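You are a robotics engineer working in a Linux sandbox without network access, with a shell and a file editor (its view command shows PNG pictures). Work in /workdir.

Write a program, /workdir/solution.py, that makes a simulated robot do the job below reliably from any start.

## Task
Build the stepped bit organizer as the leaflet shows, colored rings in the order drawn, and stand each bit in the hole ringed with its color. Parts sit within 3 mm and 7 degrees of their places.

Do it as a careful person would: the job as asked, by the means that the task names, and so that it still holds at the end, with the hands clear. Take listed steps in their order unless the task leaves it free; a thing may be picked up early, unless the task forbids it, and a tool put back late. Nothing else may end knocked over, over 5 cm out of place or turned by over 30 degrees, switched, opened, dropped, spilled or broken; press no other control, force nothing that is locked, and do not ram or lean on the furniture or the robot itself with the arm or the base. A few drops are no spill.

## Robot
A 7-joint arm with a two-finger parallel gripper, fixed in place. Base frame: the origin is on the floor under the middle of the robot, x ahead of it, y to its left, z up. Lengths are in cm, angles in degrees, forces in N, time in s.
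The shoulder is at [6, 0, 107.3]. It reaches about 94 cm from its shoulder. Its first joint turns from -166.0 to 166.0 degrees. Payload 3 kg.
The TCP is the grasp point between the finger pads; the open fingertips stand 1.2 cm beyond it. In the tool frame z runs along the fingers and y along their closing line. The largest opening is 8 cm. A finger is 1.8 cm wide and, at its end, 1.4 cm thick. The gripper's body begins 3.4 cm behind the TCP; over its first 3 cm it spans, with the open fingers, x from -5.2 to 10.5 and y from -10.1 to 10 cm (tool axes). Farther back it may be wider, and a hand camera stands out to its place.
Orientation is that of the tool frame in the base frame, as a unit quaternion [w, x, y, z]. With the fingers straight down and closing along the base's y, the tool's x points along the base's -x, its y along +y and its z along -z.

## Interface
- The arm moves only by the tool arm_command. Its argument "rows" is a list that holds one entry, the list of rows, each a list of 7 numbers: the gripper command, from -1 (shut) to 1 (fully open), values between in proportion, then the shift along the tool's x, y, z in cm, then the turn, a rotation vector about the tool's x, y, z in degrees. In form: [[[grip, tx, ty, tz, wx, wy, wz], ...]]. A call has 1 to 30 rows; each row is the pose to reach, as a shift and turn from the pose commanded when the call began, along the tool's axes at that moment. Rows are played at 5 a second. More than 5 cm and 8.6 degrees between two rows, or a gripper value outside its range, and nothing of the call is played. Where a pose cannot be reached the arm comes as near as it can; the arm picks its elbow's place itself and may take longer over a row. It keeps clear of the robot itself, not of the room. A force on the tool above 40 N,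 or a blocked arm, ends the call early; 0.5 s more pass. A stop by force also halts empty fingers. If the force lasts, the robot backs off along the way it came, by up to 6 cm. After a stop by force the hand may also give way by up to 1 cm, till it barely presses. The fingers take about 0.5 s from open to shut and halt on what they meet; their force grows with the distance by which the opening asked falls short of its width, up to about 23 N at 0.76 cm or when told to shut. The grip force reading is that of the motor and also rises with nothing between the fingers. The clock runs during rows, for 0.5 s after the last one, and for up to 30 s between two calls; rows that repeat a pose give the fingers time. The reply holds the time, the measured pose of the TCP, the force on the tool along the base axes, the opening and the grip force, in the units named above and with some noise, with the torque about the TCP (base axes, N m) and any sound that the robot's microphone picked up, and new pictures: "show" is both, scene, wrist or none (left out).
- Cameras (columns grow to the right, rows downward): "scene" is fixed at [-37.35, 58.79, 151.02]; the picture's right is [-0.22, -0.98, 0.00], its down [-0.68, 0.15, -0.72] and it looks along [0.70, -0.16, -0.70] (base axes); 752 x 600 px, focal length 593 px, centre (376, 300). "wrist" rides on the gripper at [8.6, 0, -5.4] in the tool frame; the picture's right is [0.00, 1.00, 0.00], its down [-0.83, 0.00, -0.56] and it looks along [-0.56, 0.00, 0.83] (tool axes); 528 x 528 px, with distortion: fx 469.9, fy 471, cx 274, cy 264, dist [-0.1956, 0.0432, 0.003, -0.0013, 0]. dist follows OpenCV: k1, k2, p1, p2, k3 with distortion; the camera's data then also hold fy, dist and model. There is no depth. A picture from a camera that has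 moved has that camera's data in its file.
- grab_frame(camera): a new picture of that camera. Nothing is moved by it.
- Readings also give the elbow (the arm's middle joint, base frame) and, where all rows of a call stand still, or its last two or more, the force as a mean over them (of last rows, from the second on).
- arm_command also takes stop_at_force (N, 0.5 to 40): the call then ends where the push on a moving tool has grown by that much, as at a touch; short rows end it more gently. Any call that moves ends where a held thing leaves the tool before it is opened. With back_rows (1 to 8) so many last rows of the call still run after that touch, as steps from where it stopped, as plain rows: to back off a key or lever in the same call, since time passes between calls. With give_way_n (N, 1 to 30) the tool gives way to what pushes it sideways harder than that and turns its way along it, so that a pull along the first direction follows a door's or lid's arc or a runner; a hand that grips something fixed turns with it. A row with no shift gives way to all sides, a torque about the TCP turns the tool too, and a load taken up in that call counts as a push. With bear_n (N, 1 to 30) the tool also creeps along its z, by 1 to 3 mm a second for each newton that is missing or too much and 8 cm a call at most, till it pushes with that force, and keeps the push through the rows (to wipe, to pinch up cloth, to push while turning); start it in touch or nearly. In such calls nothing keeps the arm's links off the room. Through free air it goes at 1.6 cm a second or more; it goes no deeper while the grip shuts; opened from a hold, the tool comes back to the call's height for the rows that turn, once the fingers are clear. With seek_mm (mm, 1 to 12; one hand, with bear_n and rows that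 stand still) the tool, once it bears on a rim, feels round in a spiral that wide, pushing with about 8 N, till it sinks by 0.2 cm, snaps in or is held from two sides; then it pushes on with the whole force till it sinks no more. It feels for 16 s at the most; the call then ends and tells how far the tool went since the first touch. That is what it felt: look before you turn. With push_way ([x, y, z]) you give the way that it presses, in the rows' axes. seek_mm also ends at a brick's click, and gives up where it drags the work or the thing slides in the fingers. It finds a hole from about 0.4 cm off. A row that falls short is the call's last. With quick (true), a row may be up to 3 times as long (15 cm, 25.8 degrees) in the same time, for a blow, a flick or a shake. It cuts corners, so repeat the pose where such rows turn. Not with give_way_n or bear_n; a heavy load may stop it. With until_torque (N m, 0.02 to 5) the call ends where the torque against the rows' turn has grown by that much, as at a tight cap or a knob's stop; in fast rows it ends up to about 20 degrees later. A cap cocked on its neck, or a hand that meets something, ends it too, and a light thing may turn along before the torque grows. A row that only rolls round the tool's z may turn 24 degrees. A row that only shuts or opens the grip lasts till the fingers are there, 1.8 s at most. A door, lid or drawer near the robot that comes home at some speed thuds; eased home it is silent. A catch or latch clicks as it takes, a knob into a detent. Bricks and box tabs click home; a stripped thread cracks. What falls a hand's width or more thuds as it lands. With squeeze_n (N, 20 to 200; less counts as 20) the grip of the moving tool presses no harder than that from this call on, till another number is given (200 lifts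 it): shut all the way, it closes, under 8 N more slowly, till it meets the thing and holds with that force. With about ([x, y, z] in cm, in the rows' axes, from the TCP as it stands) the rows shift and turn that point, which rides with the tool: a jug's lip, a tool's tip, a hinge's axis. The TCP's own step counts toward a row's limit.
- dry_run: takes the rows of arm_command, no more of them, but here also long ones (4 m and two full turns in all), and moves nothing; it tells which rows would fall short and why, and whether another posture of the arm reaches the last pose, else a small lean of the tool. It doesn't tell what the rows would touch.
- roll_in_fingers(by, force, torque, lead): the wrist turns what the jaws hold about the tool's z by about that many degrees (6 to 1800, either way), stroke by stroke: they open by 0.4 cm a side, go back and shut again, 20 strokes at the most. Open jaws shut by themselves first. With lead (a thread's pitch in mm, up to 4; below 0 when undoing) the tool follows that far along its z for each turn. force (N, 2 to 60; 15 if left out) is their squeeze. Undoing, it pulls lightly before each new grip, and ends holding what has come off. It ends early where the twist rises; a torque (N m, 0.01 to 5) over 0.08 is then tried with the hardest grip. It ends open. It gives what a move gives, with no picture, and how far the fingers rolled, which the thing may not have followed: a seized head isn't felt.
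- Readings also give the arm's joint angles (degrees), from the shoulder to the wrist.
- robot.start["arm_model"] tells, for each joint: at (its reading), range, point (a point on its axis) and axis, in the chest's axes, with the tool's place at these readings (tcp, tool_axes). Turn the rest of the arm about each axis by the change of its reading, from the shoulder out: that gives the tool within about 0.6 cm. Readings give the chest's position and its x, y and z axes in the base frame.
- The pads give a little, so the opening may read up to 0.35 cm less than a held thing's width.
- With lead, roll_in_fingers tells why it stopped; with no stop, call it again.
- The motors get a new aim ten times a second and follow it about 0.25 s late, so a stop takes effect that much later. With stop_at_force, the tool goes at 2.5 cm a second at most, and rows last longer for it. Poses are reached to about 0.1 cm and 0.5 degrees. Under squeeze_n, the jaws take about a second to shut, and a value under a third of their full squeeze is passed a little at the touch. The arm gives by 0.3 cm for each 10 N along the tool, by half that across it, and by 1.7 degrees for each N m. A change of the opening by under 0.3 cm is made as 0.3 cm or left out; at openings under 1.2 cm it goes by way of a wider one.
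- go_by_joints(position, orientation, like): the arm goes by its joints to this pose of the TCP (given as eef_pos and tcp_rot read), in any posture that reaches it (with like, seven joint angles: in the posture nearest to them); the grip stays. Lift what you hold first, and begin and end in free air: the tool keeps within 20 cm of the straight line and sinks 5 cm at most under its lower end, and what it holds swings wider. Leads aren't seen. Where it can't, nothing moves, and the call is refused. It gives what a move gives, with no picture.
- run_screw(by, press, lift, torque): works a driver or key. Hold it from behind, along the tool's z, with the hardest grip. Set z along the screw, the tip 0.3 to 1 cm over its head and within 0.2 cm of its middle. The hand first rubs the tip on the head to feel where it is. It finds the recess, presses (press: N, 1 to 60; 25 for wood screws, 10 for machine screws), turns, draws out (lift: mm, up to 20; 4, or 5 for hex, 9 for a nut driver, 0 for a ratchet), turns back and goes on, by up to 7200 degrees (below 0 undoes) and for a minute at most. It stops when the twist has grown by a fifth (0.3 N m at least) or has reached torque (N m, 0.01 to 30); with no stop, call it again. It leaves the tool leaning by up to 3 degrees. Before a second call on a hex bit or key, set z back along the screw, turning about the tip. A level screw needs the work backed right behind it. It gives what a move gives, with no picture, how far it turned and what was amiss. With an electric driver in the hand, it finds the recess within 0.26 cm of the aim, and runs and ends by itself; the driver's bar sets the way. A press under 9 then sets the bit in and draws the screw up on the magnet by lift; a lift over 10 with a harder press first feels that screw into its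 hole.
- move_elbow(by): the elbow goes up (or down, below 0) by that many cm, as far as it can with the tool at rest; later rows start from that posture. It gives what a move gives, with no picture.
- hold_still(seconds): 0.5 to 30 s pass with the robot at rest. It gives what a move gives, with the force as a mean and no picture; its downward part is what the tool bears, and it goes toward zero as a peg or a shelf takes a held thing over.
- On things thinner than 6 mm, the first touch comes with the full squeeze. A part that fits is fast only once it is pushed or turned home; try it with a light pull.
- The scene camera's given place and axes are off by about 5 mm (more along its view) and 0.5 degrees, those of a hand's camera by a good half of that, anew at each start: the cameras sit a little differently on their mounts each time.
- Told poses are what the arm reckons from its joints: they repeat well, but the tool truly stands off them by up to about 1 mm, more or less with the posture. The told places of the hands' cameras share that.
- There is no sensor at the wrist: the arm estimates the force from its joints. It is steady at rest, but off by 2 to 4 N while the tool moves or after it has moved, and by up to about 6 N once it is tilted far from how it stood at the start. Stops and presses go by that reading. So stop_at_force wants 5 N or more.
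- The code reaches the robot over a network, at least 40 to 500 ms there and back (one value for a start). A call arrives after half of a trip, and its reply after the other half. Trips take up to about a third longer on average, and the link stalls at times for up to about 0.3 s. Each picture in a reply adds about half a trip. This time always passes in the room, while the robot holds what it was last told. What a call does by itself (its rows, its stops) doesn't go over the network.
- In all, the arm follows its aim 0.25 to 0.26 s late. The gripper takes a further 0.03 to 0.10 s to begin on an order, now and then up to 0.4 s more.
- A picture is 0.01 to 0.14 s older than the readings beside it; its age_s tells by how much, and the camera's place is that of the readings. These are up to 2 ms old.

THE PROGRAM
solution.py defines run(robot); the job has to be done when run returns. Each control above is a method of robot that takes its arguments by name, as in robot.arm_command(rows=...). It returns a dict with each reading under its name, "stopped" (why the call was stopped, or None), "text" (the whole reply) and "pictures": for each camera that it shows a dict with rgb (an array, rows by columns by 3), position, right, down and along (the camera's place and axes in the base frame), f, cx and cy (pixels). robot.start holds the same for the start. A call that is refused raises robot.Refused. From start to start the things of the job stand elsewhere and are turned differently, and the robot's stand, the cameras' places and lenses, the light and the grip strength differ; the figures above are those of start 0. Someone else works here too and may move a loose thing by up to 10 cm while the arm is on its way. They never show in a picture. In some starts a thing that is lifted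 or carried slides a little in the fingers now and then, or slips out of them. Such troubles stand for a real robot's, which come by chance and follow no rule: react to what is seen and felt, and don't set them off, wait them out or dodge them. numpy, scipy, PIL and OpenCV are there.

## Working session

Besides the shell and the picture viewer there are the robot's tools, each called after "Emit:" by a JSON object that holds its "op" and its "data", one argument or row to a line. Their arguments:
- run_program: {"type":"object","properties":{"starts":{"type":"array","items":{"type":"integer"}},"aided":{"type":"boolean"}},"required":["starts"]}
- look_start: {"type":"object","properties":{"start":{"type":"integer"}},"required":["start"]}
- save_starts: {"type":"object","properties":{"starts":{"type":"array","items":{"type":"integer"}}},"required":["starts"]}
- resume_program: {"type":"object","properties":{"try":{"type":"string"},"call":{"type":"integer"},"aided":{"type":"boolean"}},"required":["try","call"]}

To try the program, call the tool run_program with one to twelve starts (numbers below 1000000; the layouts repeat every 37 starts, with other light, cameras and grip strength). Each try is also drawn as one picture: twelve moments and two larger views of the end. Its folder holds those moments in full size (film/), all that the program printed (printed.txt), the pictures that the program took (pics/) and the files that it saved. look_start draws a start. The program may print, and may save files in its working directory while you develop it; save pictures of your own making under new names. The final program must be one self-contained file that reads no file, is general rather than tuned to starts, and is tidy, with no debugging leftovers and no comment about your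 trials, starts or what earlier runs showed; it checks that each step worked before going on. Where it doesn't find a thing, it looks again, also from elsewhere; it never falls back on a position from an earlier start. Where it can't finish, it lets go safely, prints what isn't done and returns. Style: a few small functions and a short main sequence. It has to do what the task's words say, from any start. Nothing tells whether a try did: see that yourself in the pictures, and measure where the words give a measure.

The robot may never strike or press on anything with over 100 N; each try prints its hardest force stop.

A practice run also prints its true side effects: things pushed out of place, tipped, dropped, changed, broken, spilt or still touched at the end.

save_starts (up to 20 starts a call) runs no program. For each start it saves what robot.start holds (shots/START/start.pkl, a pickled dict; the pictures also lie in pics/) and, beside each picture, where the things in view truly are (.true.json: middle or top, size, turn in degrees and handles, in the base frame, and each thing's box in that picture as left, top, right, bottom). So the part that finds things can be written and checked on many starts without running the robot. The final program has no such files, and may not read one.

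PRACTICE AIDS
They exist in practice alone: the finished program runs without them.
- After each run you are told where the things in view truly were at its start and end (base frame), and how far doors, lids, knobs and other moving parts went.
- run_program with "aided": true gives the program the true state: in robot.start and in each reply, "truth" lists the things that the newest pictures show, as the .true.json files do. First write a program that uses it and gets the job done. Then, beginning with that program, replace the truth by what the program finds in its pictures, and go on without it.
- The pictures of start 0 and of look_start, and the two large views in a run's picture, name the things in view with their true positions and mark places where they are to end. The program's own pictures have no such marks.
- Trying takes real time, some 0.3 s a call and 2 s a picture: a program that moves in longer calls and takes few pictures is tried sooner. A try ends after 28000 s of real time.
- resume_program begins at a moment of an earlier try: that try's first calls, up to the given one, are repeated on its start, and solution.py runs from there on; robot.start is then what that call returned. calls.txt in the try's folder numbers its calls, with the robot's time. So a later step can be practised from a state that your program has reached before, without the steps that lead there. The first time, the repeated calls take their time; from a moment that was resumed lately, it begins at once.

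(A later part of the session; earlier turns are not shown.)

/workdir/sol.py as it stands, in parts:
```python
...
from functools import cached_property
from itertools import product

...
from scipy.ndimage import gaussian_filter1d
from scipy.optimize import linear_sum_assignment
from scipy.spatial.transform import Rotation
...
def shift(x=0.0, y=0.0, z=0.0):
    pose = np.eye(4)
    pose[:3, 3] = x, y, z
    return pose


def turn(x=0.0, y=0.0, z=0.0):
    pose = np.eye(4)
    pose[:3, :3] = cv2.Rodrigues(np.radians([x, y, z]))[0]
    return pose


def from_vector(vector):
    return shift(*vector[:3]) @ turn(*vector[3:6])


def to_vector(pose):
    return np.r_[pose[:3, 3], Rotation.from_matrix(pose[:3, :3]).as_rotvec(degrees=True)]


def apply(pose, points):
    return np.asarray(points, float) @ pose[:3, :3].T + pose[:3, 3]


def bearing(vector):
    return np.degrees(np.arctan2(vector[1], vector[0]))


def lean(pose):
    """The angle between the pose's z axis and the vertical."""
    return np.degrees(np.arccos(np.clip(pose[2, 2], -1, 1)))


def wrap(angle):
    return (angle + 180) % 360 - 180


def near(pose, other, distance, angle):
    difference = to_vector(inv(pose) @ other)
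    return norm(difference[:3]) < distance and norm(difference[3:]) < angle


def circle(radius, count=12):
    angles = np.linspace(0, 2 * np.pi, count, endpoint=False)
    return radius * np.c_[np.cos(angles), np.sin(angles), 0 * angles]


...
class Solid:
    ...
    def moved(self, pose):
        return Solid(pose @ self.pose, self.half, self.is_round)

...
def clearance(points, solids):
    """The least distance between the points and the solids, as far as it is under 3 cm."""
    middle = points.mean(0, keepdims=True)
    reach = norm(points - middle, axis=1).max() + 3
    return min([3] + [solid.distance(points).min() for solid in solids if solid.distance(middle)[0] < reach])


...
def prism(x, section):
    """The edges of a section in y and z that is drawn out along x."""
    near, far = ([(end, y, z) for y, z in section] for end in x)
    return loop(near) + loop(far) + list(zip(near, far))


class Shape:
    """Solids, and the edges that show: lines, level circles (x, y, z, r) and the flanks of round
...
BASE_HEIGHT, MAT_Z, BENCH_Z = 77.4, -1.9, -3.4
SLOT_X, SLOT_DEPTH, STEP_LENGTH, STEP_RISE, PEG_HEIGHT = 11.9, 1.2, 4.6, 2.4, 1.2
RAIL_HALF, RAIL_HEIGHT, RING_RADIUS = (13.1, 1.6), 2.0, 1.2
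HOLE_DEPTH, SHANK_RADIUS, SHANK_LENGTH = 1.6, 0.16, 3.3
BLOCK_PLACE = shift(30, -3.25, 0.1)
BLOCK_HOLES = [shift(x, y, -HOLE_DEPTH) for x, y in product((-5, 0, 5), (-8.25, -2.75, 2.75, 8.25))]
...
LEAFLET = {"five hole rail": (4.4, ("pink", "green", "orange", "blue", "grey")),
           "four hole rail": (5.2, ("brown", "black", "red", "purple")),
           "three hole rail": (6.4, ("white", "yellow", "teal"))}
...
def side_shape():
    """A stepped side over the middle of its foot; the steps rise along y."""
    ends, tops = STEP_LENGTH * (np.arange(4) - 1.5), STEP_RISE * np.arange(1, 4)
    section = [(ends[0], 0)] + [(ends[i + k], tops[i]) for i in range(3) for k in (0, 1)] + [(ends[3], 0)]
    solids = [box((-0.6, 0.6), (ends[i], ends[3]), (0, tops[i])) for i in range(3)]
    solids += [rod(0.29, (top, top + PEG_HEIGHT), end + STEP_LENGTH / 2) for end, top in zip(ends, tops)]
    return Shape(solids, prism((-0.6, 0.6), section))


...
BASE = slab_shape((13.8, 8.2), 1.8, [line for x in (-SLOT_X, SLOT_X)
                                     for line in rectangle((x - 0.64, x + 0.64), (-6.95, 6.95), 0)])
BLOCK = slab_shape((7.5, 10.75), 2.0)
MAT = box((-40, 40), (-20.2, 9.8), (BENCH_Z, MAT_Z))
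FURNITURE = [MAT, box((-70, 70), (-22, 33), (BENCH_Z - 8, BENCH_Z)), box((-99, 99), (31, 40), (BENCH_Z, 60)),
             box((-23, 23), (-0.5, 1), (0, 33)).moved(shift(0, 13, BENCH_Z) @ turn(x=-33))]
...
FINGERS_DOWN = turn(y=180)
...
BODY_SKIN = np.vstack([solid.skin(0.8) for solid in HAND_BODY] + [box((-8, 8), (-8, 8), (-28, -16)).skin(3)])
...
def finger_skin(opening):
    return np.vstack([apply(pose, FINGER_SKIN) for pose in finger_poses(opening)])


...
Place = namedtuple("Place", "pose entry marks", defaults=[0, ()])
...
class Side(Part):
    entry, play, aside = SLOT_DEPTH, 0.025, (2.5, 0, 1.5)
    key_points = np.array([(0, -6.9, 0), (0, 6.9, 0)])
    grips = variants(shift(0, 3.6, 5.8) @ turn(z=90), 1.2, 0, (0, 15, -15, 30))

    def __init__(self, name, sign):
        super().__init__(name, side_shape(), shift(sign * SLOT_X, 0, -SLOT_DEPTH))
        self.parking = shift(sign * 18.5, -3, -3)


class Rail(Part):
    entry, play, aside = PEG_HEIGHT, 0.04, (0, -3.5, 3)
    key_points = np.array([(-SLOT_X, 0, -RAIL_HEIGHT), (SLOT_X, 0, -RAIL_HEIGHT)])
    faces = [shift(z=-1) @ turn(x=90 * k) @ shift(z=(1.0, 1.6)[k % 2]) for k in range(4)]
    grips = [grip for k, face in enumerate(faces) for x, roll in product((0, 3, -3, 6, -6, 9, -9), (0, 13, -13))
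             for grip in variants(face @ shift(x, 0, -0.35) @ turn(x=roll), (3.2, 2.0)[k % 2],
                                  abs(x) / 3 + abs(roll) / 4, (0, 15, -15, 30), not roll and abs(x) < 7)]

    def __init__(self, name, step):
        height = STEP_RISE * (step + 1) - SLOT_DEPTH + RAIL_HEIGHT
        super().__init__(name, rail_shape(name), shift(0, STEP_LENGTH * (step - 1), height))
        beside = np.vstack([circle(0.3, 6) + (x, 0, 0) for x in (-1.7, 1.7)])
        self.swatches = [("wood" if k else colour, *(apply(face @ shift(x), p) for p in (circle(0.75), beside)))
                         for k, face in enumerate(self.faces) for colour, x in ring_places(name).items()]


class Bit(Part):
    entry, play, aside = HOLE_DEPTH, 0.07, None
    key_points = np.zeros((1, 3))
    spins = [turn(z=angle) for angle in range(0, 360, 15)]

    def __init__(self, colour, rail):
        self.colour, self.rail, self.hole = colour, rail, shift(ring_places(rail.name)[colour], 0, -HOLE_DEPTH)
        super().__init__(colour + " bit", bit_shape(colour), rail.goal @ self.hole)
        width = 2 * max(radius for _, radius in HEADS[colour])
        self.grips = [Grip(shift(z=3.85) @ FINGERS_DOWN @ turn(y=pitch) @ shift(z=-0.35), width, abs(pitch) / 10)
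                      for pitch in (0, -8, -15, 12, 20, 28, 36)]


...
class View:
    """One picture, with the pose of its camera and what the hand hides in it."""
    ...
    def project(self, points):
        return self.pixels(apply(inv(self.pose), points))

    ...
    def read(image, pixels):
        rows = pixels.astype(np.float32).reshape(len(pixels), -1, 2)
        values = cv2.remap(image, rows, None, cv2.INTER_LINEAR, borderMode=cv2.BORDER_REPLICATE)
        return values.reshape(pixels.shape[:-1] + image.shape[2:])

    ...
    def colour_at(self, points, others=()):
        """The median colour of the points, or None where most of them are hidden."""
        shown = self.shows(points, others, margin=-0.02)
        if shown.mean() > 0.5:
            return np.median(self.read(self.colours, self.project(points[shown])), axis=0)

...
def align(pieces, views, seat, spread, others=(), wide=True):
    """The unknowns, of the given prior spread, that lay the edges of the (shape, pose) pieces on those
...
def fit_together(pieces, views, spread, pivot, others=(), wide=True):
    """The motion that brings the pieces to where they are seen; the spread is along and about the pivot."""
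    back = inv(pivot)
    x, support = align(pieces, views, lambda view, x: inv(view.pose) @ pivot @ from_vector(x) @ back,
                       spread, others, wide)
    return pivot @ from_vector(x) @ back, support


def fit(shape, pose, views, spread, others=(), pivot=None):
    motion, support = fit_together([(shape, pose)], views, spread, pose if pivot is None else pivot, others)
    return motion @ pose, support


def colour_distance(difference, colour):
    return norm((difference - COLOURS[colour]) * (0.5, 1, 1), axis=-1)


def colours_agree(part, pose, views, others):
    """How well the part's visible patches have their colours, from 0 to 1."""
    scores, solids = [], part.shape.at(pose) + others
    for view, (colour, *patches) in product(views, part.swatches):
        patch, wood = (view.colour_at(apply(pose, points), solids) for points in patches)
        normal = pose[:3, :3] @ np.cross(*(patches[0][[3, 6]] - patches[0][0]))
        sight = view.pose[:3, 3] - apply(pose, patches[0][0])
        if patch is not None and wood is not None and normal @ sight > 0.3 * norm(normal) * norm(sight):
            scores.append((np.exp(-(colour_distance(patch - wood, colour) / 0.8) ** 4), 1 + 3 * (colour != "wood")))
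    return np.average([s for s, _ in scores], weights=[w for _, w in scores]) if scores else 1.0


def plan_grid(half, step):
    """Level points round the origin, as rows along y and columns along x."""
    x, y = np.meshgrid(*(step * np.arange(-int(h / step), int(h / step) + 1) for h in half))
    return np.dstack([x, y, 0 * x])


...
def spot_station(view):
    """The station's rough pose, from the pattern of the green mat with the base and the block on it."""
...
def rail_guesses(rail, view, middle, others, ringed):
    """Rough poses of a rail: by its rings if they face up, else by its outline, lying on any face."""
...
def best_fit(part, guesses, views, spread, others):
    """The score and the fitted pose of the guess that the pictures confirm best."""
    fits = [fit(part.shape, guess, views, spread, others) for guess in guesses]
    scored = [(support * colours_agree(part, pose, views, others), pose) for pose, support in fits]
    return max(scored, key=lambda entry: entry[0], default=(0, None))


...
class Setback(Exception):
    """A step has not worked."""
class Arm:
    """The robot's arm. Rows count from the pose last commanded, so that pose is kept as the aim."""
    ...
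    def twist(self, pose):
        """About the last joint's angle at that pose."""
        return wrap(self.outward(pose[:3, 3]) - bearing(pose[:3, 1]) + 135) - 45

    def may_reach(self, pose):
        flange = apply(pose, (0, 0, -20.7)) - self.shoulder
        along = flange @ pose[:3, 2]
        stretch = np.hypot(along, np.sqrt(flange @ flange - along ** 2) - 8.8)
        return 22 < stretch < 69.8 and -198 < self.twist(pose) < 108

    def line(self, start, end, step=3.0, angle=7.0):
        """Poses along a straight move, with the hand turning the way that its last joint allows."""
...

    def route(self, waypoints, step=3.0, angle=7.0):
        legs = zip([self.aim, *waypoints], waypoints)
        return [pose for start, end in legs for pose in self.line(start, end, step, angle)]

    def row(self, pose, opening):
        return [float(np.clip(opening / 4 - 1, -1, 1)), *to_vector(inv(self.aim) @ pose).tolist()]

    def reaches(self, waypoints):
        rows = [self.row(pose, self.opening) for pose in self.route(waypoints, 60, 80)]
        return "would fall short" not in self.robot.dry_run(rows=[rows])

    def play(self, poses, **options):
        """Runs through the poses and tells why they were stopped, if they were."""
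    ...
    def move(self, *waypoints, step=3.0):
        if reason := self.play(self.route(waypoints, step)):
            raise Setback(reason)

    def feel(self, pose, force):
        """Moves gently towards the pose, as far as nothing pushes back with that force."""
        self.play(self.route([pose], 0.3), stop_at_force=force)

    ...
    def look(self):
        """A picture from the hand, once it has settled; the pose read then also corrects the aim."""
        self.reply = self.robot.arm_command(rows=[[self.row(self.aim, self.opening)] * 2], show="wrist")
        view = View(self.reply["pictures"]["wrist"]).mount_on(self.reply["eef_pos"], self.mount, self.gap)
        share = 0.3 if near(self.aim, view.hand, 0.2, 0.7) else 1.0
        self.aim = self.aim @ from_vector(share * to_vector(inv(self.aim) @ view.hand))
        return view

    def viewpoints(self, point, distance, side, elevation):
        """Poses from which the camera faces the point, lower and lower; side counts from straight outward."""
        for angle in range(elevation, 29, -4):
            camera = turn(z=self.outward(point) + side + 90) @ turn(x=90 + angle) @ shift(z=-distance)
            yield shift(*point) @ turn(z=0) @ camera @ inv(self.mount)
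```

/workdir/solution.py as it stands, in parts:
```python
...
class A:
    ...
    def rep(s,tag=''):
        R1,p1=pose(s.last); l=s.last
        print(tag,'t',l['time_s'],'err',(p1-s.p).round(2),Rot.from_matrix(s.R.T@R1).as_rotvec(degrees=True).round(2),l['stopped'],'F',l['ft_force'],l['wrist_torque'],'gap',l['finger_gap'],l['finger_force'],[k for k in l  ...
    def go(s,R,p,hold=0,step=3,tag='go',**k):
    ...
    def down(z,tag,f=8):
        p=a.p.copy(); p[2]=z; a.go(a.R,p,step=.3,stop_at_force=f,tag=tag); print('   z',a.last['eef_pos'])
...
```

```bash
cd /workdir && python - <<'E'
s=open('src/d_arm.py').read()
s=s.replace("yield shift(*point) @ turn(z=0) @ camera @ inv(self.mount)","yield shift(*point) @ camera @ inv(self.mount)")
s=s.replace('''        if reason := self.play(self.route(waypoints, step)):
            raise Setback(reason)
''','''        legs = [self.line(start, end, step) for start, end in zip([self.aim, *waypoints], waypoints)]
        if reason := self.play([pose for leg in legs for pose in leg + leg[-1:]]):
            raise Setback(reason)
''')
s=s.replace('''    def route(self, waypoints, step=3.0, angle=7.0):
        legs = zip([self.aim, *waypoints], waypoints)
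        return [pose for start, end in legs for pose in self.line(start, end, step, angle)]

''','')
s=s.replace('''        rows = [self.row(pose, self.opening) for pose in self.route(waypoints, 60, 80)]
''','''        legs = [self.line(start, end, 60, 80) for start, end in zip([self.aim, *waypoints], waypoints)]
        rows = [self.row(pose, self.opening) for leg in legs for pose in leg]
''')
s=s.replace("self.play(self.route([pose], 0.3), stop_at_force=force)","self.play(self.line(self.aim, pose, 0.3), stop_at_force=force)")
open('src/d_arm.py','w').write(s)

s=open('src/b_kit.py').read()
s=s.replace("entry, play, aside = SLOT_DEPTH, 0.025, (2.5, 0, 1.5)","entry, play, aside = SLOT_DEPTH, 0.025, shift(4.5, 2.5, -1.5)")
s=s.replace("entry, play, aside = PEG_HEIGHT, 0.04, (0, -3.5, 3)","entry, play, aside = PEG_HEIGHT, 0.04, shift(6, 3.5, -4)")
s=s.replace("return Shape(solids, prism((-0.6, 0.6), section))","return Shape(solids, prism((-0.585, 0.585), section))")
open('src/b_kit.py','w').write(s)

s=open('src/c_vision.py').read()
s=s.replace('''def colours_agree(part, pose, views, others):
    """How well the part's visible patches have their colours, from 0 to 1."""
''','''def colours_agree(part, pose, views, others):
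    """How well the part's visible patches have their colours, from 0 to 1; plain wood proves less."""
''')
s=s.replace('''    return np.average([s for s, _ in scores], weights=[w for _, w in scores]) if scores else 1.0
''','''    if not scores:
        return 0.8 if part.swatches else 1.0
    values, weights = np.transpose(scores)
    return np.average(values, weights=weights) * (1.0 if weights.max() > 1 else 0.8)
''')
open('src/c_vision.py','w').write(s)
E
cat > src/e_job.py <<'E'


# -------------------------------------------------------------------------------------- the bench

class Job:
    """The arm, the station's pose, the parts in the leaflet's order, and what the hand holds."""

    def __init__(self, robot):
        self.arm, self.station = Arm(robot), None
        self.sides = [Side("left side", -1), Side("right side", 1)]
        self.rails = [Rail(name, step) for step, name in enumerate(LEAFLET)]
        self.bits = [Bit(colour, rail) for rail in self.rails[::-1] for colour in LEAFLET[rail.name][1]]
        self.parts = self.sides + self.rails + self.bits
        self.held = self.hold = None

    def at(self, x, y, z=0.0):
        return apply(self.station, (x, y, z))

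    def solids(self, *but):
        """The base, the block and the located parts, except those named and the one in the hand."""
        parts = [part for part in self.parts if part.pose is not None and part not in (self.held, *but)]
        return (BASE.at(self.station) + BLOCK.at(self.station @ BLOCK_PLACE)
                + [solid for part in parts for solid in part.shape.at(part.pose)])

    def obstacles(self, *but):
        return [] if self.station is None else self.solids(*but) + [s.moved(self.station) for s in FURNITURE]

    def goal(self, part):
        if isinstance(part, Bit):
            return Place(part.rail.pose @ part.hole, part.entry, [(part.rail.shape, part.rail.pose)])
        sides = [(side.shape, side.pose) for side in self.sides if isinstance(part, Rail)]
        return Place(self.station @ part.goal, part.entry, [(BASE, self.station), *sides])

    def rests(self, part):
        """Free places where the part can be set down to be taken anew."""
        if isinstance(part, Bit):
            block = self.station @ BLOCK_PLACE
            places = [Place(block @ hole, HOLE_DEPTH, [(BLOCK, block)]) for hole in BLOCK_HOLES]
        else:
            places = [Place(self.station @ shift(x, -14, MAT_Z) @ turn(z=angle) @ attitude)
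                      for attitude in part.attitudes for x in (-22, -8, 8, 22) for angle in (0, 180)]
        loose = [s for other in self.parts if other is not part and other.pose is not None
                 for s in other.shape.at(other.pose)]
        return [place for place in places if clearance(apply(place.pose, part.shape.skin), loose) > 1.5]

    def travel(self, pose):
        """Goes up, across and down to the pose, no higher than the hand and its load have to."""
        arm, obstacles = self.arm, self.obstacles()
        load = [apply(self.hold, self.held.shape.skin)] if self.held else []
        skin = np.vstack([BODY_SKIN, finger_skin(arm.gap), *load])
        for height in max(arm.aim[2, 3], pose[2, 3]) + np.arange(0, 20, 1.5):
            start, end = (shift(z=height - p[2, 3]) @ p for p in (arm.aim, pose))
            if all(clearance(apply(p, skin), obstacles) > 1.4 for p in [start, *arm.line(start, end, 2)]):
                return arm.move(start, end, pose, step=2.0 if self.held else 3.5)
        raise Setback("there is no free way")

    def look_at(self, point, distance, side=0, elevation=58):
        arm, obstacles = self.arm, self.obstacles()
        for farther, share in product((0, 6, 12), (1, 0.6, 0.3, 0)):
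            for pose in arm.viewpoints(point, distance + farther, side * share, elevation):
                skin = apply(pose, np.vstack([BODY_SKIN, finger_skin(8)]))
                if arm.may_reach(pose) and clearance(skin, obstacles) > 2.5 and arm.reaches([pose]):
                    self.travel(pose)
                    return arm.look()
        raise Setback("there is no viewpoint")


# ---------------------------------------------------------------------------------------- finding

def station_sightings(job, robot):
    """Rough poses of the station: from the scene camera, then from the hand, raised and swung round."""
    arm = job.arm
    arm.move(shift(z=max(108 - arm.aim[2, 3], 0)) @ arm.aim)
    yield spot_station(View(robot.start["pictures"]["scene"]))
    for direction in (30, -20, 80, -70):
        arm.move(shift(*arm.shoulder) @ turn(z=direction) @ shift(38, 0, 20) @ FINGERS_DOWN)
        yield spot_station(View(robot.grab_frame(camera="scene")["pictures"]["scene"]))
        yield spot_station(arm.look())


def find_station(job, robot):
    for job.station in station_sightings(job, robot):
        if job.station is not None:
            view = job.look_at(job.at(0, -2), 44)
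            job.station, support = fit(BASE, job.station, [view], (1.5, 1.5, 0.4, 0.3, 0.3, 1.5))
            if support > 0.6:
                return view
    raise Setback("the base is not found")


def calibrate(job, overview):
    """Finds the hand camera's true mount along with the base's pose, from views all round the base."""
    for side in job.sides:
        side.pose = job.station @ side.parking
    views = [overview] + [job.look_at(job.at(x, 0), distance, side)
                          for x, distance, side in ((6, 27, 85), (10, 21, 0), (-6, 27, -85), (-10, 21, 0))]
    pieces, others = [(BASE, job.station)], [s for side in job.sides for s in side.shape.at(side.pose)]
    station, mount = job.station, job.arm.mount
    for view in views:
        view.seen = fit_together(pieces, [view], (0.6, 0.6, 0.5, 0.4, 0.4, 0.5), station, others)[0]

    def seat(view, x):
        return inv(view.hand @ mount @ from_vector(x[6:])) @ level @ from_vector(x[:6]) @ inv(station)

    level = shift(*station[:2, 3], BASE_HEIGHT) @ turn(z=bearing(station[:, 0]))
    spread = np.array([1, 1, 0.04, 0.02, 0.02, 1, 0.4, 0.4, 0.5, 0.4, 0.4, 0.4])
    corners = [(x, y, 0) for x in (-10, 10) for y in (-7, 7)]

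    def misses(x):
        points = apply(station, corners)
        pixels = [view.pixels(apply(seat(view, x), points)) - view.project(apply(view.seen, points)) for view in views]
        return np.r_[np.ravel(pixels), x / spread]

    x = least_squares(misses, np.zeros(12), loss="soft_l1").x
    change, support = align(pieces, views, lambda view, change: seat(view, x + change), spread / 2, others, False)
    x += change
    job.station, job.arm.mount = level @ from_vector(x[:6]), mount @ from_vector(x[6:])
    note("calibrate", x, support)
    if support < 0.6:
        raise Setback("the hand camera could not be calibrated")
    for side in job.sides:
        side.pose = job.station @ side.parking


def survey_bits(job):
    """Tells by the heads' colours which of the unlocated bits stands in which of the block's holes."""
    block = job.station @ BLOCK_PLACE
    views = [job.look_at(apply(block, (0, 0, 2)), 33, side, 66) for side in (0, 50)]
    top = apply(block, plan_grid((7, 10), 1).reshape(-1, 3))
    bits = [bit for bit in job.bits if bit.pose is None]
    distances = np.zeros((len(bits), len(BLOCK_HOLES)))
    for view, (k, hole) in product(views, enumerate(BLOCK_HOLES)):
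        head, wood = view.colour_at(apply(block @ hole, circle(0.45) + (0, 0, 3.95))), view.colour_at(top)
        if head is not None and wood is not None:
            distances[:, k] += [colour_distance(head - wood, bit.colour) / len(views) for bit in bits]
    for i, k in zip(*linear_sum_assignment(distances ** 2)):
        note("bit", bits[i].colour, k, distances[i, k])
        if distances[i, k] < 0.8:
            bits[i].pose = block @ BLOCK_HOLES[k]


def survey_rails(job, x, y):
    """Looks for the unlocated rails round a point of the station."""
    views = [job.look_at(job.at(x, y), 48, side, 66) for side in (-40, 40)]
    for ringed, rail in product((True, False), job.rails):
        if rail.pose is None:
            others = job.solids()
            guesses = [guess for view in views
                       for guess in rail_guesses(rail, view, job.station @ shift(x, y), others, ringed)]
            score, pose = best_fit(rail, guesses, views, (0.5, 0.5, 0.6, 8, 2, 1.5), others)
            note("rail", rail.name, ringed, score, None if pose is None else inv(job.station) @ pose)
            if score > 0.55:
                rail.pose = pose


def search(job, part):
    if isinstance(part, Bit):
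        survey_bits(job)
    elif isinstance(part, Rail):
        for x, y in ((-36, -3), (0, -6), (-52, 6), (34, -3)):
            if part.pose is None:
                survey_rails(job, x, y)
    if part.pose is None:
        raise Setback("it is not found")


def inspect(job, part, spread):
    """Measures the part anew from where the hand is; it counts as lost if it is not about where it was."""
    score, pose = best_fit(part, [part.pose], [job.arm.look()], spread, job.solids(part) + [MAT.moved(job.station)])
    note("inspect", part.name, score, inv(part.pose) @ pose)
    part.pose = pose if score > 0.45 else None
    if part.pose is None:
        raise Setback("it is not where it was")


def seated(job, part):
    goal = job.goal(part).pose
    return part.miss(part.pose, goal).max() < 0.22 and lean(inv(goal) @ part.pose) < 5
E
cat > src/f_plan.py <<'E'


# --------------------------------------------------------------------------------------- planning

# A grip, the fingers' opening for it, the part's pose as it is taken, and where and how it is put.
Plan = namedtuple("Plan", "grip opening source place")

STANDOFF = shift(z=-5.5)


def awkwardness(job, hand):
    """Prefers a hand that points down, faces the leaflet and has not far to turn."""
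    facing = wrap(bearing(hand[:3, 1]) - bearing(job.station[:3, 0]) - 180)
    turning = job.arm.twist(hand) - job.arm.twist(job.arm.aim)
    return (180 - lean(hand)) / 30 + abs(facing) / 150 + abs(turning) / 800


def stances(job, part, grip, poses):
    """The part's poses, of the given ones and their equals, at which the grip may be reached; the best first."""
    found = []
    for (k, pose), spin in product(enumerate(poses), part.spins):
        hand = pose @ spin @ grip.pose
        if hand[2, 2] < -0.3 and job.arm.may_reach(hand):
            found.append((awkwardness(job, hand), k, pose @ spin))
    return sorted(found, key=lambda entry: entry[0])


def free_opening(hand, width, obstacles, own, spares):
    """The widest of the openings with which the hand gets to that pose without a touch, if there is one."""
    way = [hand @ shift(z=-back) for back in (0, 1.5, 3.5, 5.5)]
    if all(clearance(apply(pose, BODY_SKIN), obstacles + own) > 0.35 for pose in way):
        for spare in spares:
            skin = finger_skin(width + spare)
            if all(clearance(apply(pose, skin), obstacles) > min(spare / 5, 0.15) for pose in way):
                return width + spare


def plans(job, part, places, grips):
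    """Ways to take the part and put it in one of the places, the cheapest first."""
    obstacles, ranked = job.obstacles(part), []
    for grip in grips:
        sources = stances(job, part, grip, [part.pose])
        if sources and (targets := stances(job, part, grip, [place.pose for place in places])):
            ranked.append((grip.cost + sources[0][0] + targets[0][0], grip, sources, targets))
    for spares in ((1.4, 0.8), (0.4, 0.2)):
        for _, grip, sources, targets in sorted(ranked, key=lambda entry: entry[0]):
            def opening(pose, spares):
                return free_opening(pose @ grip.pose, grip.width, obstacles, part.shape.at(pose), spares)

            source = next((pose for _, _, pose in sources if opening(pose, spares)), None)
            target = source is not None and next(((k, pose) for _, k, pose in targets if opening(pose, [0.7])), None)
            if target:
                yield Plan(grip, opening(source, spares), source, places[target[0]]._replace(pose=target[1]))


def choose_plan(job, part):
    """Straight to the part's goal if that can be done, else to a rest where it gets a better grip."""
    direct = plans(job, part, [job.goal(part)], [grip for grip in part.grips if grip.square])
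    for plan in chain(islice(direct, 8), islice(plans(job, part, job.rests(part), part.grips), 16)):
        pick, put = plan.source @ plan.grip.pose, plan.place.pose @ plan.grip.pose
        if job.arm.reaches([pick @ STANDOFF, pick, shift(z=8) @ pick, shift(z=8) @ put, put]):
            return plan
    raise Setback("no grip reaches it")


# --------------------------------------------------------------------------------------- handling

def take(job, part):
    """Goes over the part, measures it from there, grips it and lifts it."""
    arm = job.arm
    plan = choose_plan(job, part)
    for _ in range(3):
        standoff = plan.source @ plan.grip.pose @ STANDOFF
        job.travel(standoff)
        inspect(job, part, part.search_spread)
        plan = choose_plan(job, part)
        if near(plan.source @ plan.grip.pose @ STANDOFF, standoff, 1.2, 6):
            break
    else:
        raise Setback("it is not seen the same way twice")
    pick = plan.source @ plan.grip.pose
    note("take", part.name, inv(job.station) @ pick, plan.opening, plan.grip.cost, inv(job.station) @ plan.place.pose)
    arm.opening = plan.opening
    arm.move(pick @ STANDOFF, pick @ shift(z=-3.2))
    arm.feel(pick, 10)
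    if not near(arm.pose, pick, 0.3, 2):
        part.pose = None
        raise Setback("the fingers met something")
    arm.grip(min(plan.grip.width + 0.1, plan.opening - 0.3), 0, 0)
    job.held, job.hold, part.pose = part, inv(plan.grip.pose), None
    arm.move(shift(z=3.2) @ arm.aim, step=0.8)
    measure_hold(job, arm.look())
    return plan


def measure_hold(job, view):
    """Measures how the part lies in the fingers."""
    part = job.held
    for spread in ((0.25, 0.05, 0.25, 0.7, 2, 0.5), (0.6, 0.1, 0.6, 5, 8, 2)):
        pose, support = fit(part.shape, view.hand @ job.hold, [view], spread, pivot=view.hand)
        if job.arm.gap > 0.6 and support > 0.45:
            job.hold = inv(view.hand) @ pose
            note("hold", job.hold, support, job.arm.gap)
            return pose
    note("hold lost", support, job.arm.gap)
    raise Setback("it does not lie in the fingers as it should")


def measure_place(job, place, view):
    """The place, moved to where this picture shows its marks."""
    if not place.marks:
        return place
    others = job.held.shape.at(view.hand @ job.hold) + job.solids()
    others = [solid for solid in others if not any(np.allclose(solid.pose, own.pose, atol=0.3)
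                                                   for shape, pose in place.marks for own in shape.at(pose))]
    motion, support = fit_together(place.marks, [view], (0.12, 0.12, 0.06, 0.05, 0.05, 0.15), place.pose, others)
    note("place", inv(place.pose) @ motion @ place.pose, support)
    if support < 0.4:
        return place
    return Place(motion @ place.pose, place.entry, [(shape, motion @ pose) for shape, pose in place.marks])


def line_up(job, place):
    """Brings the held part just over its place, correcting until the picture shows it there."""
    arm, part = job.arm, job.held
    over = shift(z=place.entry + 0.45)
    if part.aside is not None and place.marks:
        job.travel(over @ place.pose @ inv(job.hold) @ part.aside)
        view = arm.look()
        measure_hold(job, view)
        place = measure_place(job, place, view)
    job.travel(shift(z=1.5) @ over @ place.pose @ inv(job.hold))
    arm.move(over @ place.pose @ inv(job.hold), step=0.8)
    for _ in range(5):
        view = arm.look()
        pose = measure_hold(job, view)
        if part.aside is None:
            place = measure_place(job, place, view)
        miss = part.miss(pose, over @ place.pose)
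        note("line up", inv(over @ place.pose) @ pose, miss)
        if miss[:2].max() < (part.play if place.marks else 0.5) and miss[2] < 0.15:
            break
        arm.move(over @ place.pose @ inv(pose) @ arm.aim)
    return place


def put(job, place):
    """Lowers the held part into its place and lets go once it is seen to be down."""
    arm, part = job.arm, job.held
    for _ in range(4):
        place = line_up(job, place)
        above = arm.aim
        arm.feel(shift(z=-place.entry - 0.75) @ above, 7)
        pose = measure_hold(job, arm.look())
        note("down", inv(place.pose) @ pose, arm.reply["ft_force"])
        if part.miss(pose, place.pose)[2] < 0.25:
            return release(job, pose)
        arm.move(above, step=0.8)
    raise Setback("it does not go in")


def release(job, pose):
    arm = job.arm
    job.held.pose, job.held = pose, None
    arm.grip(arm.gap + 0.8, arm.gap + 0.8)
    arm.move(arm.aim @ STANDOFF, step=1.2)


def install(job, part):
    """Takes the part to its goal, as often as it takes."""
    for _ in range(4):
        try:
            if part.pose is None:
                search(job, part)
            if not seated(job, part):
                put(job, take(job, part).place)
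                inspect(job, part, (0.1, 0.1, 0.15, 1, 1, 0.3))
            note("seated?", inv(job.goal(part).pose) @ part.pose)
            if seated(job, part):
                part.pose = job.goal(part).pose
                return True
        except Setback as setback:
            print(f"{part.name}: {setback}")
            note("SETBACK", part.name, str(setback))
            if job.held:
                raise
            job.arm.move(job.arm.aim @ STANDOFF)
    return False


def run(robot):
    job = Job(robot)
    calibrate(job, find_station(job, robot))
    survey_bits(job)
    survey_rails(job, -36, -3)
    for part in job.parts:
        if not install(job, part):
            print("not done:", part.name)
            break
    job.look_at(job.at(0, 0, 5), 36)
E
python - <<'E'
s=open('/workdir/src/a_model.py').read()
s=s.replace("from itertools import product","from itertools import chain, islice, product").replace("import linear_sum_assignment","import least_squares, linear_sum_assignment")
open('/workdir/src/a_model.py','w').write(s)
s=open('/workdir/src/b_kit.py').read()
s=s.replace('''    key_points = np.array([(0, -6.9, 0), (0, 6.9, 0)])
''','''    key_points = np.array([(0, -6.9, 0), (0, 6.9, 0)])
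    search_spread, attitudes = (0.1, 0.1, 0.05, 0.3, 0.5, 0.3), [turn(z=90)]
''')
s=s.replace('''    faces = [shift(z=-1)''','''    search_spread, attitudes = (0.3, 0.3, 0.3, 4, 1, 1), [shift(z=RAIL_HEIGHT)]
    faces = [shift(z=-1)''')
s=s.replace('''    key_points = np.zeros((1, 3))
''','''    key_points, search_spread = np.zeros((1, 3)), (0.12, 0.12, 0.08, 0.7, 0.7, 0.01)
''')
open('/workdir/src/b_kit.py','w').write(s)
E
cat > devtail.py <<'E'


# ===== development only =====
import pickle as _pickle, time as _time, traceback as _tb
np.set_printoptions(precision=2, suppress=True, linewidth=200)
_LOG, _VIEWS, _JOB = [], [], []
def _fmt(a):
    if isinstance(a, np.ndarray) and a.shape == (4, 4): return str(to_vector(a).round(2))
    if isinstance(a, (float, np.floating)): return f"{a:.2f}"
    return str(a)
def note(*a):
    t = _JOB[0].arm.reply.get("time_s", 0) if _JOB else 0
    _LOG.append(f"{t:.0f}s v{len(_VIEWS)-1} " + " ".join(_fmt(x) for x in a))
    if _JOB: open("notes.txt", "a").write(_LOG[-1] + "\n")
_look = Arm.look
def _look2(self):
    v = _look(self); j = _JOB[0]
    _VIEWS.append(dict(pic=self.reply["pictures"]["wrist"], eef=self.reply["eef_pos"], gap=self.gap, mount=self.mount, t=self.reply["time_s"],
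                       station=j.station, held=j.held and j.held.name, hold=j.hold, poses={p.name: p.pose for p in j.parts}, truth=self.reply.get("truth")))
    return v
Arm.look = _look2
_init = Job.__init__
def _init2(self, robot):
    _init(self, robot); _JOB[:] = [self]
Job.__init__ = _init2
_run = run
def run(robot):
    t = _time.process_time(); _LOG.clear(); _VIEWS.clear()
    try:
        _run(robot)
    except Exception:
        note("CRASH", _tb.format_exc()); print(_tb.format_exc()[-600:])
    note("cpu", _time.process_time() - t)
    for v in _VIEWS:
        v["pic"] = dict(v["pic"], rgb=cv2.imencode(".jpg", v["pic"]["rgb"], [cv2.IMWRITE_JPEG_QUALITY, 97, cv2.IMWRITE_JPEG_SAMPLING_FACTOR, cv2.IMWRITE_JPEG_SAMPLING_FACTOR_444])[1])
    _pickle.dump(_VIEWS, open("views.pkl", "wb"))
E
cat > build.sh <<'E'
#!/bin/bash
cd /workdir; cat src/[a-z]_*.py devtail.py > sol.py; cp sol.py solution.py; python -c "import sol"
E
./build.sh; df -h /workdir | tail -1
```

```text
/dev/vda        252G  1.7G   80G   3% /
```

Emit:
{"op": "run_program", "data": {
  "starts": [0]
}}

```text
start 0: the program ran to its end; ended at 735 s after 469 calls; force stops 0; side effects: rack bit2 is still touched; picture: runs/008_start0/film.png
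truly, at the start (base frame, cm): stepped side middle [30.5, 59.5, 78.6], turned -45.0 degrees; stepped side middle [56.6, 33.3, 78.6], turned -45.0 degrees; pink cone stone middle [66.5, 26.9, 78.7], turned -45.0 degrees; green barrel stone middle [62.2, 15.6, 78.5], turned -45.0 degrees; orange bullet stone middle [66.8, 34.3, 78.7], turned -45.0 degrees; blue wheel stone middle [55.2, 22.7, 78.1], turned -45.0 degrees; grey cup stone middle [66.1, 19.5, 78.3], turned -45.0 degrees; five hole rail middle [18.2, 69.2, 76.5], turned 45.0 degrees; brown coarse drum middle [70.4, 30.8, 78.4], turned -45.0 degrees; black fine drum middle [59.0, 26.6, 78.3], turned -45.0 degrees; red flap sander middle [70.0, 23.4, 78.1], turned -45.0 degrees; purple abrasive buff middle [58.7, 19.1, 78.2], turned -45.0 degrees; four hole rail middle [9.5, 74.7, 75.0], turned 42.0 degrees; white felt bob middle [62.9, 30.4, 78.3], turned -45.0 degrees; yellow cotton mop middle [73.9, 27.3, 78.2], turned -45.0 degrees; teal rubber point middle [62.6, 23.0, 78.8], turned -45.0 degrees
truly, at the end (base frame, cm): stepped side middle [37.3, 57.0, 80.4], turned -45.0 degrees; stepped side middle [54.1, 40.1, 80.4], turned -45.0 degrees; pink cone stone middle [36.2, 51.5, 81.8], turned -45.0 degrees; green barrel stone middle [39.3, 48.4, 81.6], turned -45.0 degrees; orange bullet stone middle [42.2, 45.1, 83.9], turned -46.0 degrees; blue wheel stone middle [55.2, 22.7, 78.0], turned -45.0 degrees; grey cup stone middle [66.1, 19.5, 78.3], turned -45.0 degrees; five hole rail middle [42.4, 45.3, 79.6], turned -45.0 degrees; brown coarse drum middle [40.2, 54.1, 83.9], turned -45.0 degrees; black fine drum middle [43.8, 50.4, 83.8], turned -45.0 degrees; red flap sander middle [47.6,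 46.7, 83.6], turned -45.0 degrees; purple abrasive buff middle [51.2, 43.1, 83.7], turned -30.0 degrees; four hole rail middle [45.7, 48.5, 82.0], turned -45.0 degrees; white felt bob middle [44.4, 56.3, 86.1], turned -45.0 degrees; yellow cotton mop middle [48.9, 51.8, 86.0], turned -45.0 degrees; three hole rail middle [48.9, 51.8, 84.4], turned -45.0 degrees
orange bit: it does not go in
Traceback (most recent call last):
  File "solution.py", line 1092, in run
    _run(robot)
    ~~~~^^^^^^^
  File "solution.py", line 1059, in run
    if not install(job, part):
           ~~~~~~~^^^^^^^^^^^
  File "solution.py", line 1038, in install
    put(job, take(job, part).place)
    ~~~^^^^^^^^^^^^^^^^^^^^^^^^^^^^
  File "solution.py", line 1021, in put
    raise Setback("it does not go in")
<run_path>.Setback: it does not go in
```

```bash
cd /workdir; cat runs/008_start0/notes.txt | cut -c1-190 | head -125
```

```text
29s v4 calibrate [ 0.22  0.61 -0.   -0.01 -0.   -0.11 -0.15  0.23  0.58 -0.09 -0.15  0.04] 0.93
40s v6 bit white 2 0.22
40s v6 bit yellow 11 0.17
40s v6 bit teal 5 0.33
40s v6 bit brown 7 0.18
40s v6 bit black 1 0.13
40s v6 bit red 10 0.17
40s v6 bit purple 4 0.14
40s v6 bit pink 6 0.33
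40s v6 bit green 8 0.25
40s v6 bit orange 3 0.33
40s v6 bit blue 0 0.14
40s v6 bit grey 9 0.25
53s v8 rail five hole rail True 0.88 [-33.99  -4.8    0.07  -1.15  -1.2   90.46]
53s v8 rail four hole rail True 0.78 [-44.12  -7.01  -1.46  -0.52  -0.71  86.66]
53s v8 rail three hole rail True 0.75 [-24.17  -3.01   0.08   0.39   0.19  89.99]
73s v9 inspect left side 0.93 [-0.01 -0.04  0.05 -0.45 -0.01  0.03]
73s v9 take left side [ -18.51    0.61    2.82  127.09 -127.02    0.5 ] 2.60 0.00 [-11.9   0.   -1.2  -0.    0.   -0. ]
82s v10 hold [   3.6    -0.03    5.79 -126.75  126.68   -0.8 ] 0.84 1.16
85s v11 hold [   3.61   -0.02    5.79 -126.82  126.87   -0.66] 0.82 1.16
85s v11 place [ 0.01  0.02  0.01 -0.01 -0.    0.02] 0.91
90s v12 hold [   3.61   -0.02    5.78 -126.83  126.81   -0.72] 0.76 1.16
90s v12 line up [ 0.02  0.01  0.02 -0.01 -0.04 -0.22] [0.05 0.01 0.03]
92s v13 hold [   3.6    -0.02    5.79 -126.81  126.78   -0.8 ] 0.71 1.16
92s v13 line up [-0.    0.06 -0.01  0.09 -0.01  0.09] [0.01 0.06 0.02]
94s v14 hold [   3.6    -0.02    5.79 -126.82  126.85   -0.81] 0.74 1.16
94s v14 line up [ 0.    0.05 -0.01  0.05  0.03  0.11] [0.01 0.05 0.01]
96s v15 hold [   3.61   -0.02    5.78 -126.87  126.9    -0.73] 0.74 1.16
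96s v15 line up [-0.04 -0.08 -0.03 -0.04  0.05  0.12] [0.06 0.08 0.03]
98s v16 hold [   3.61   -0.01    5.78 -126.89  126.92   -0.73] 0.74 1.16
98s v16 line up [ 0.03 -0.01 -0.01 -0.01  0.08 -0.35] [0.07 0.01 0.01]
102s v17 hold [   3.59   -0.02    5.79 -126.77  126.79   -0.96] 0.75 1.16
102s v17 down [-0.07  0.04  1.21  0.43  0.01  0.04] [-0.3, -0.5, -1.6]
106s v18 hold [   3.61   -0.01    5.78 -126.78  127.     -0.95] 0.83 1.16
106s v18 place [-0.04 -0.01  0.03 -0.01 -0.   -0.01] 0.87
111s v19 hold [   3.61   -0.01    5.78 -126.88  126.97   -0.8 ] 0.73 1.16
111s v19 line up [0.04 0.01 0.   0.09 0.04 0.05] [0.05 0.01 0.01]
113s v20 hold [   3.6    -0.01    5.79 -126.87  126.9    -0.83] 0.73 1.16
113s v20 line up [ 0.06 -0.01  0.   -0.28 -0.26  0.03] [0.07 0.01 0.04]
115s v21 hold [   3.6    -0.01    5.79 -126.82  126.91   -0.92] 0.73 1.16
115s v21 line up [-0.05 -0.02 -0.01  0.23  0.04  0.06] [0.06 0.02 0.04]
117s v22 hold [   3.6    -0.01    5.79 -126.82  126.91   -0.95] 0.73 1.16
117s v22 line up [ 0.03  0.06 -0.03  0.23  0.03  0.05] [0.03 0.06 0.06]
119s v23 hold [   3.58   -0.01    5.79 -126.71  126.8    -1.19] 0.74 1.16
119s v23 line up [-0.05 -0.03 -0.01 -0.22  0.19  0.05] [0.06 0.03 0.04]
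124s v24 hold [   3.59   -0.02    5.79 -126.62  126.84   -1.  ] 0.77 1.16
124s v24 down [ 0.01  0.04  0.12  0.04 -0.36 -0.26] [1.2, -0.9, 0.3]
128s v25 inspect left side 0.79 [ 0.02 -0.07 -0.08 -0.64  0.33  0.17]
128s v25 seated? [ 0.   -0.02  0.07 -0.62 -0.04 -0.08]
132s v26 inspect right side 0.84 [-0.02 -0.02 -0.01 -0.09  0.04  0.09]
132s v26 take right side [  18.48    0.59    2.79  127.32 -127.11    0.06] 2.60 0.00 [11.9 -0.  -1.2 -0.   0.  -0. ]
141s v27 hold [   3.7    -0.02    5.62  127.14 -127.21   -0.5 ] 0.79 1.16
145s v28 hold [   3.74   -0.02    5.61  126.91 -127.     -0.97] 0.70 1.16
145s v28 place [ 0.   -0.   -0.    0.01  0.02  0.01] 0.91
150s v29 hold [   3.66   -0.02    5.63 -127.16  127.24    0.  ] 0.76 1.16
150s v29 line up [-0.01  0.07 -0.04  0.67  0.28  0.07] [0.01 0.07 0.12]
152s v30 hold [   3.69   -0.02    5.63  127.19 -127.25   -0.32] 0.78 1.16
152s v30 line up [ 0.01  0.01 -0.01 -0.01  0.02  0.05] [0.02 0.01 0.01]
155s v31 hold [   3.68   -0.01    5.64  127.13 -127.29   -0.22] 0.79 1.16
155s v31 down [-0.   -0.01  1.17  0.02  0.07  0.1 ] [0.1, -0.6, 0.9]
159s v32 hold [   3.75   -0.01    5.61  126.79 -126.96   -0.9 ] 0.70 1.16
159s v32 place [-0.   -0.01 -0.    0.02  0.03  0.01] 0.93
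164s v33 hold [   3.68   -0.01    5.62  127.12 -127.31   -0.06] 0.78 1.16
164s v33 line up [-0.01  0.07 -0.02  0.72 -0.06 -0.32] [0.05 0.07 0.11]
166s v34 hold [   3.69   -0.01    5.63  127.07 -127.28   -0.13] 0.77 1.16
166s v34 line up [ 0.01  0.02  0.   -0.03  0.1   0.17] [0.03 0.02 0.01]
168s v35 hold [   3.66   -0.      5.63 -127.15  127.38   -0.18] 0.77 1.16
168s v35 line up [0.01 0.04 0.01 0.24 0.11 0.18] [0.04 0.04 0.03]
170s v36 hold [   3.67   -0.01    5.64 -127.2   127.35    0.  ] 0.77 1.16
170s v36 line up [-0.02 -0.   -0.01 -0.28 -0.21 -0.34] [0.06 0.   0.04]
172s v37 hold [   3.66   -0.01    5.64 -127.17  127.37   -0.13] 0.79 1.16
172s v37 line up [ 0.01 -0.06 -0.04  0.21  0.1   0.16] [0.03 0.06 0.06]
176s v38 hold [   3.66   -0.01    5.63 -127.16  127.36   -0.1 ] 0.80 1.16
176s v38 down [ 0.    0.02  1.2  -0.19 -0.21  0.13] [2.8, -0.7, -1.4]
180s v39 hold [   3.74   -0.      5.62  126.73 -127.05   -0.65] 0.69 1.16
180s v39 place [-0.01  0.03 -0.01  0.    0.01  0.02] 0.91
185s v40 hold [   3.69   -0.      5.63  127.05 -127.27   -0.1 ] 0.73 1.16
185s v40 line up [ 0.03  0.04  0.    0.58 -0.01 -0.34] [0.07 0.04 0.07]
187s v41 hold [   3.67   -0.      5.64  127.11 -127.37    0.14] 0.74 1.16
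187s v41 line up [ 0.03  0.03 -0.01  0.35 -0.26  0.18] [0.05 0.03 0.05]
189s v42 hold [   3.67   -0.      5.64  127.12 -127.32    0.01] 0.77 1.16
189s v42 line up [-0.    0.01 -0.01  0.04  0.15  0.17] [0.02 0.01 0.01]
193s v43 hold [   3.72   -0.01    5.63  126.95 -127.04   -0.54] 0.74 1.16
193s v43 down [-0.   -0.05  0.1  -0.45  0.07  0.07] [0.3, -0.8, 1.2]
196s v44 inspect right side 0.85 [ 0.02 -0.05  0.02 -0.67 -0.15  0.11]
196s v44 seated? [ 0.01 -0.09  0.11 -1.09 -0.03  0.22]
200s v45 inspect right side 0.77 [-0.03  0.04 -0.03 -0.02  0.11  0.  ]
200s v45 take right side [  11.87    3.67    4.61  126.92 -126.43    1.13] 2.60 0.00 [11.9 -0.  -1.2 -0.   0.  -0. ]
209s v46 hold [   3.41   -0.02    5.83 -126.05  126.18   -2.24] 0.68 1.16
212s v47 hold [   3.56   -0.01    5.8  -126.76  126.97   -0.79] 0.70 1.16
212s v47 place [ 0.   -0.01  0.01  0.01  0.03  0.02] 0.84
217s v48 hold [   3.55   -0.01    5.82 -126.76  126.97   -0.86] 0.74 1.16
217s v48 line up [-0.01  0.02  0.02 -0.18  0.2   0.18] [0.03 0.02 0.04]
219s v49 hold [   3.56   -0.01    5.82 -126.81  127.06   -0.75] 0.76 1.16
219s v49 line up [-0.02  0.03 -0.01 -0.03 -0.19 -0.31] [0.05 0.03 0.02]
221s v50 hold [   3.56   -0.01    5.81 -126.76  127.04   -0.87] 0.80 1.16
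221s v50 line up [ 0.01  0.04 -0.02  0.08 -0.17  0.21] [0.04 0.04 0.03]
223s v51 hold [   3.55   -0.01    5.82 -126.77  127.01   -0.91] 0.80 1.16
223s v51 line up [ 0.04 -0.05 -0.03 -0.14  0.25  0.19] [0.06 0.05 0.05]
225s v52 hold [   3.56   -0.01    5.81 -126.78  127.04   -0.9 ] 0.79 1.16
225s v52 line up [-0.04  0.02  0.08 -0.15  0.27 -0.3 ] [0.08 0.02 0.09]
230s v53 hold [   3.52   -0.      5.8  -126.66  126.82   -1.31] 0.81 1.16
230s v53 down [-0.02  0.03  0.12  0.4   0.09  0.09] [1.4, -0.5, 1.3]
234s v54 inspect right side 0.82 [-0.   -0.11 -0.04 -1.44 -0.15  0.04]
234s v54 seated? [-0.02 -0.1   0.08 -1.03 -0.03  0.15]
240s v55 inspect five hole rail 0.90 [0.   0.02 0.09 1.58 0.03 0.03]
240s v55 take five hole rail [ -34.01   -4.8    -0.19  127.79 -126.68   -0.08] 4.60 0.00 [ 0.  -4.6  3.2 -0.   0.  -0. ]
248s v56 hold [  -0.01    0.     -0.35    0.06 -179.94   -0.29] 0.79 3.20
256s v57 hold [  -0.01    0.     -0.35    0.07 -179.95   -0.21] 0.86 3.20
256s v57 place [-0.06  0.02  0.05 -0.08  0.02 -0.01] 0.61
261s v58 hold [  -0.01    0.     -0.35    0.06 -179.96   -0.27] 0.86 3.20
261s v58 line up [-0.02 -0.01 -0.02  0.02  0.14 -0.21] [0.02 0.05 0.05]
263s v59 hold [  -0.01    0.     -0.35    0.06 -179.95   -0.25] 0.87 3.20
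263s v59 line up [-0.02 -0.01 -0.05  0.04  0.17  0.28] [0.02 0.07 0.08]
265s v60 hold [  -0.01    0.     -0.35    0.06 -179.96   -0.25] 0.87 3.20
265s v60 line up [ 0.02  0.03  0.04  0.28 -0.28 -0.2 ] [0.03 0.08 0.1 ]
268s v61 hold [  -0.01    0.     -0.35    0.06 -179.95   -0.25] 0.87 3.20
268s v61 line up [ 0.    0.03  0.01 -0.39 -0.1  -0.21] [0.01 0.06 0.03]
270s v62 hold [  -0.01    0.     -0.35    0.06 -179.95   -0.22] 0.87 3.20
270s v62 line up [ 0.03  0.   -0.02  0.03  0.16  0.31] [0.02 0.07 0.05]
274s v63 hold [ -0.01   0.    -0.35  -0.02 179.91   0.17] 0.87 3.20
274s v63 down [ 0.01 -0.03  0.04  0.03 -0.14 -0.19] [2.3, -0.9, 1.1]
278s v64 inspect five hole rail 0.89 [ 0.    0.03 -0.01  0.01  0.03 -0.02]
278s v64 seated? [-0.05  0.02  0.08 -0.04 -0.08 -0.23]
284s v65 inspect four hole rail 0.95 [-0.   -0.02  0.14  0.71  0.21  0.02]
```

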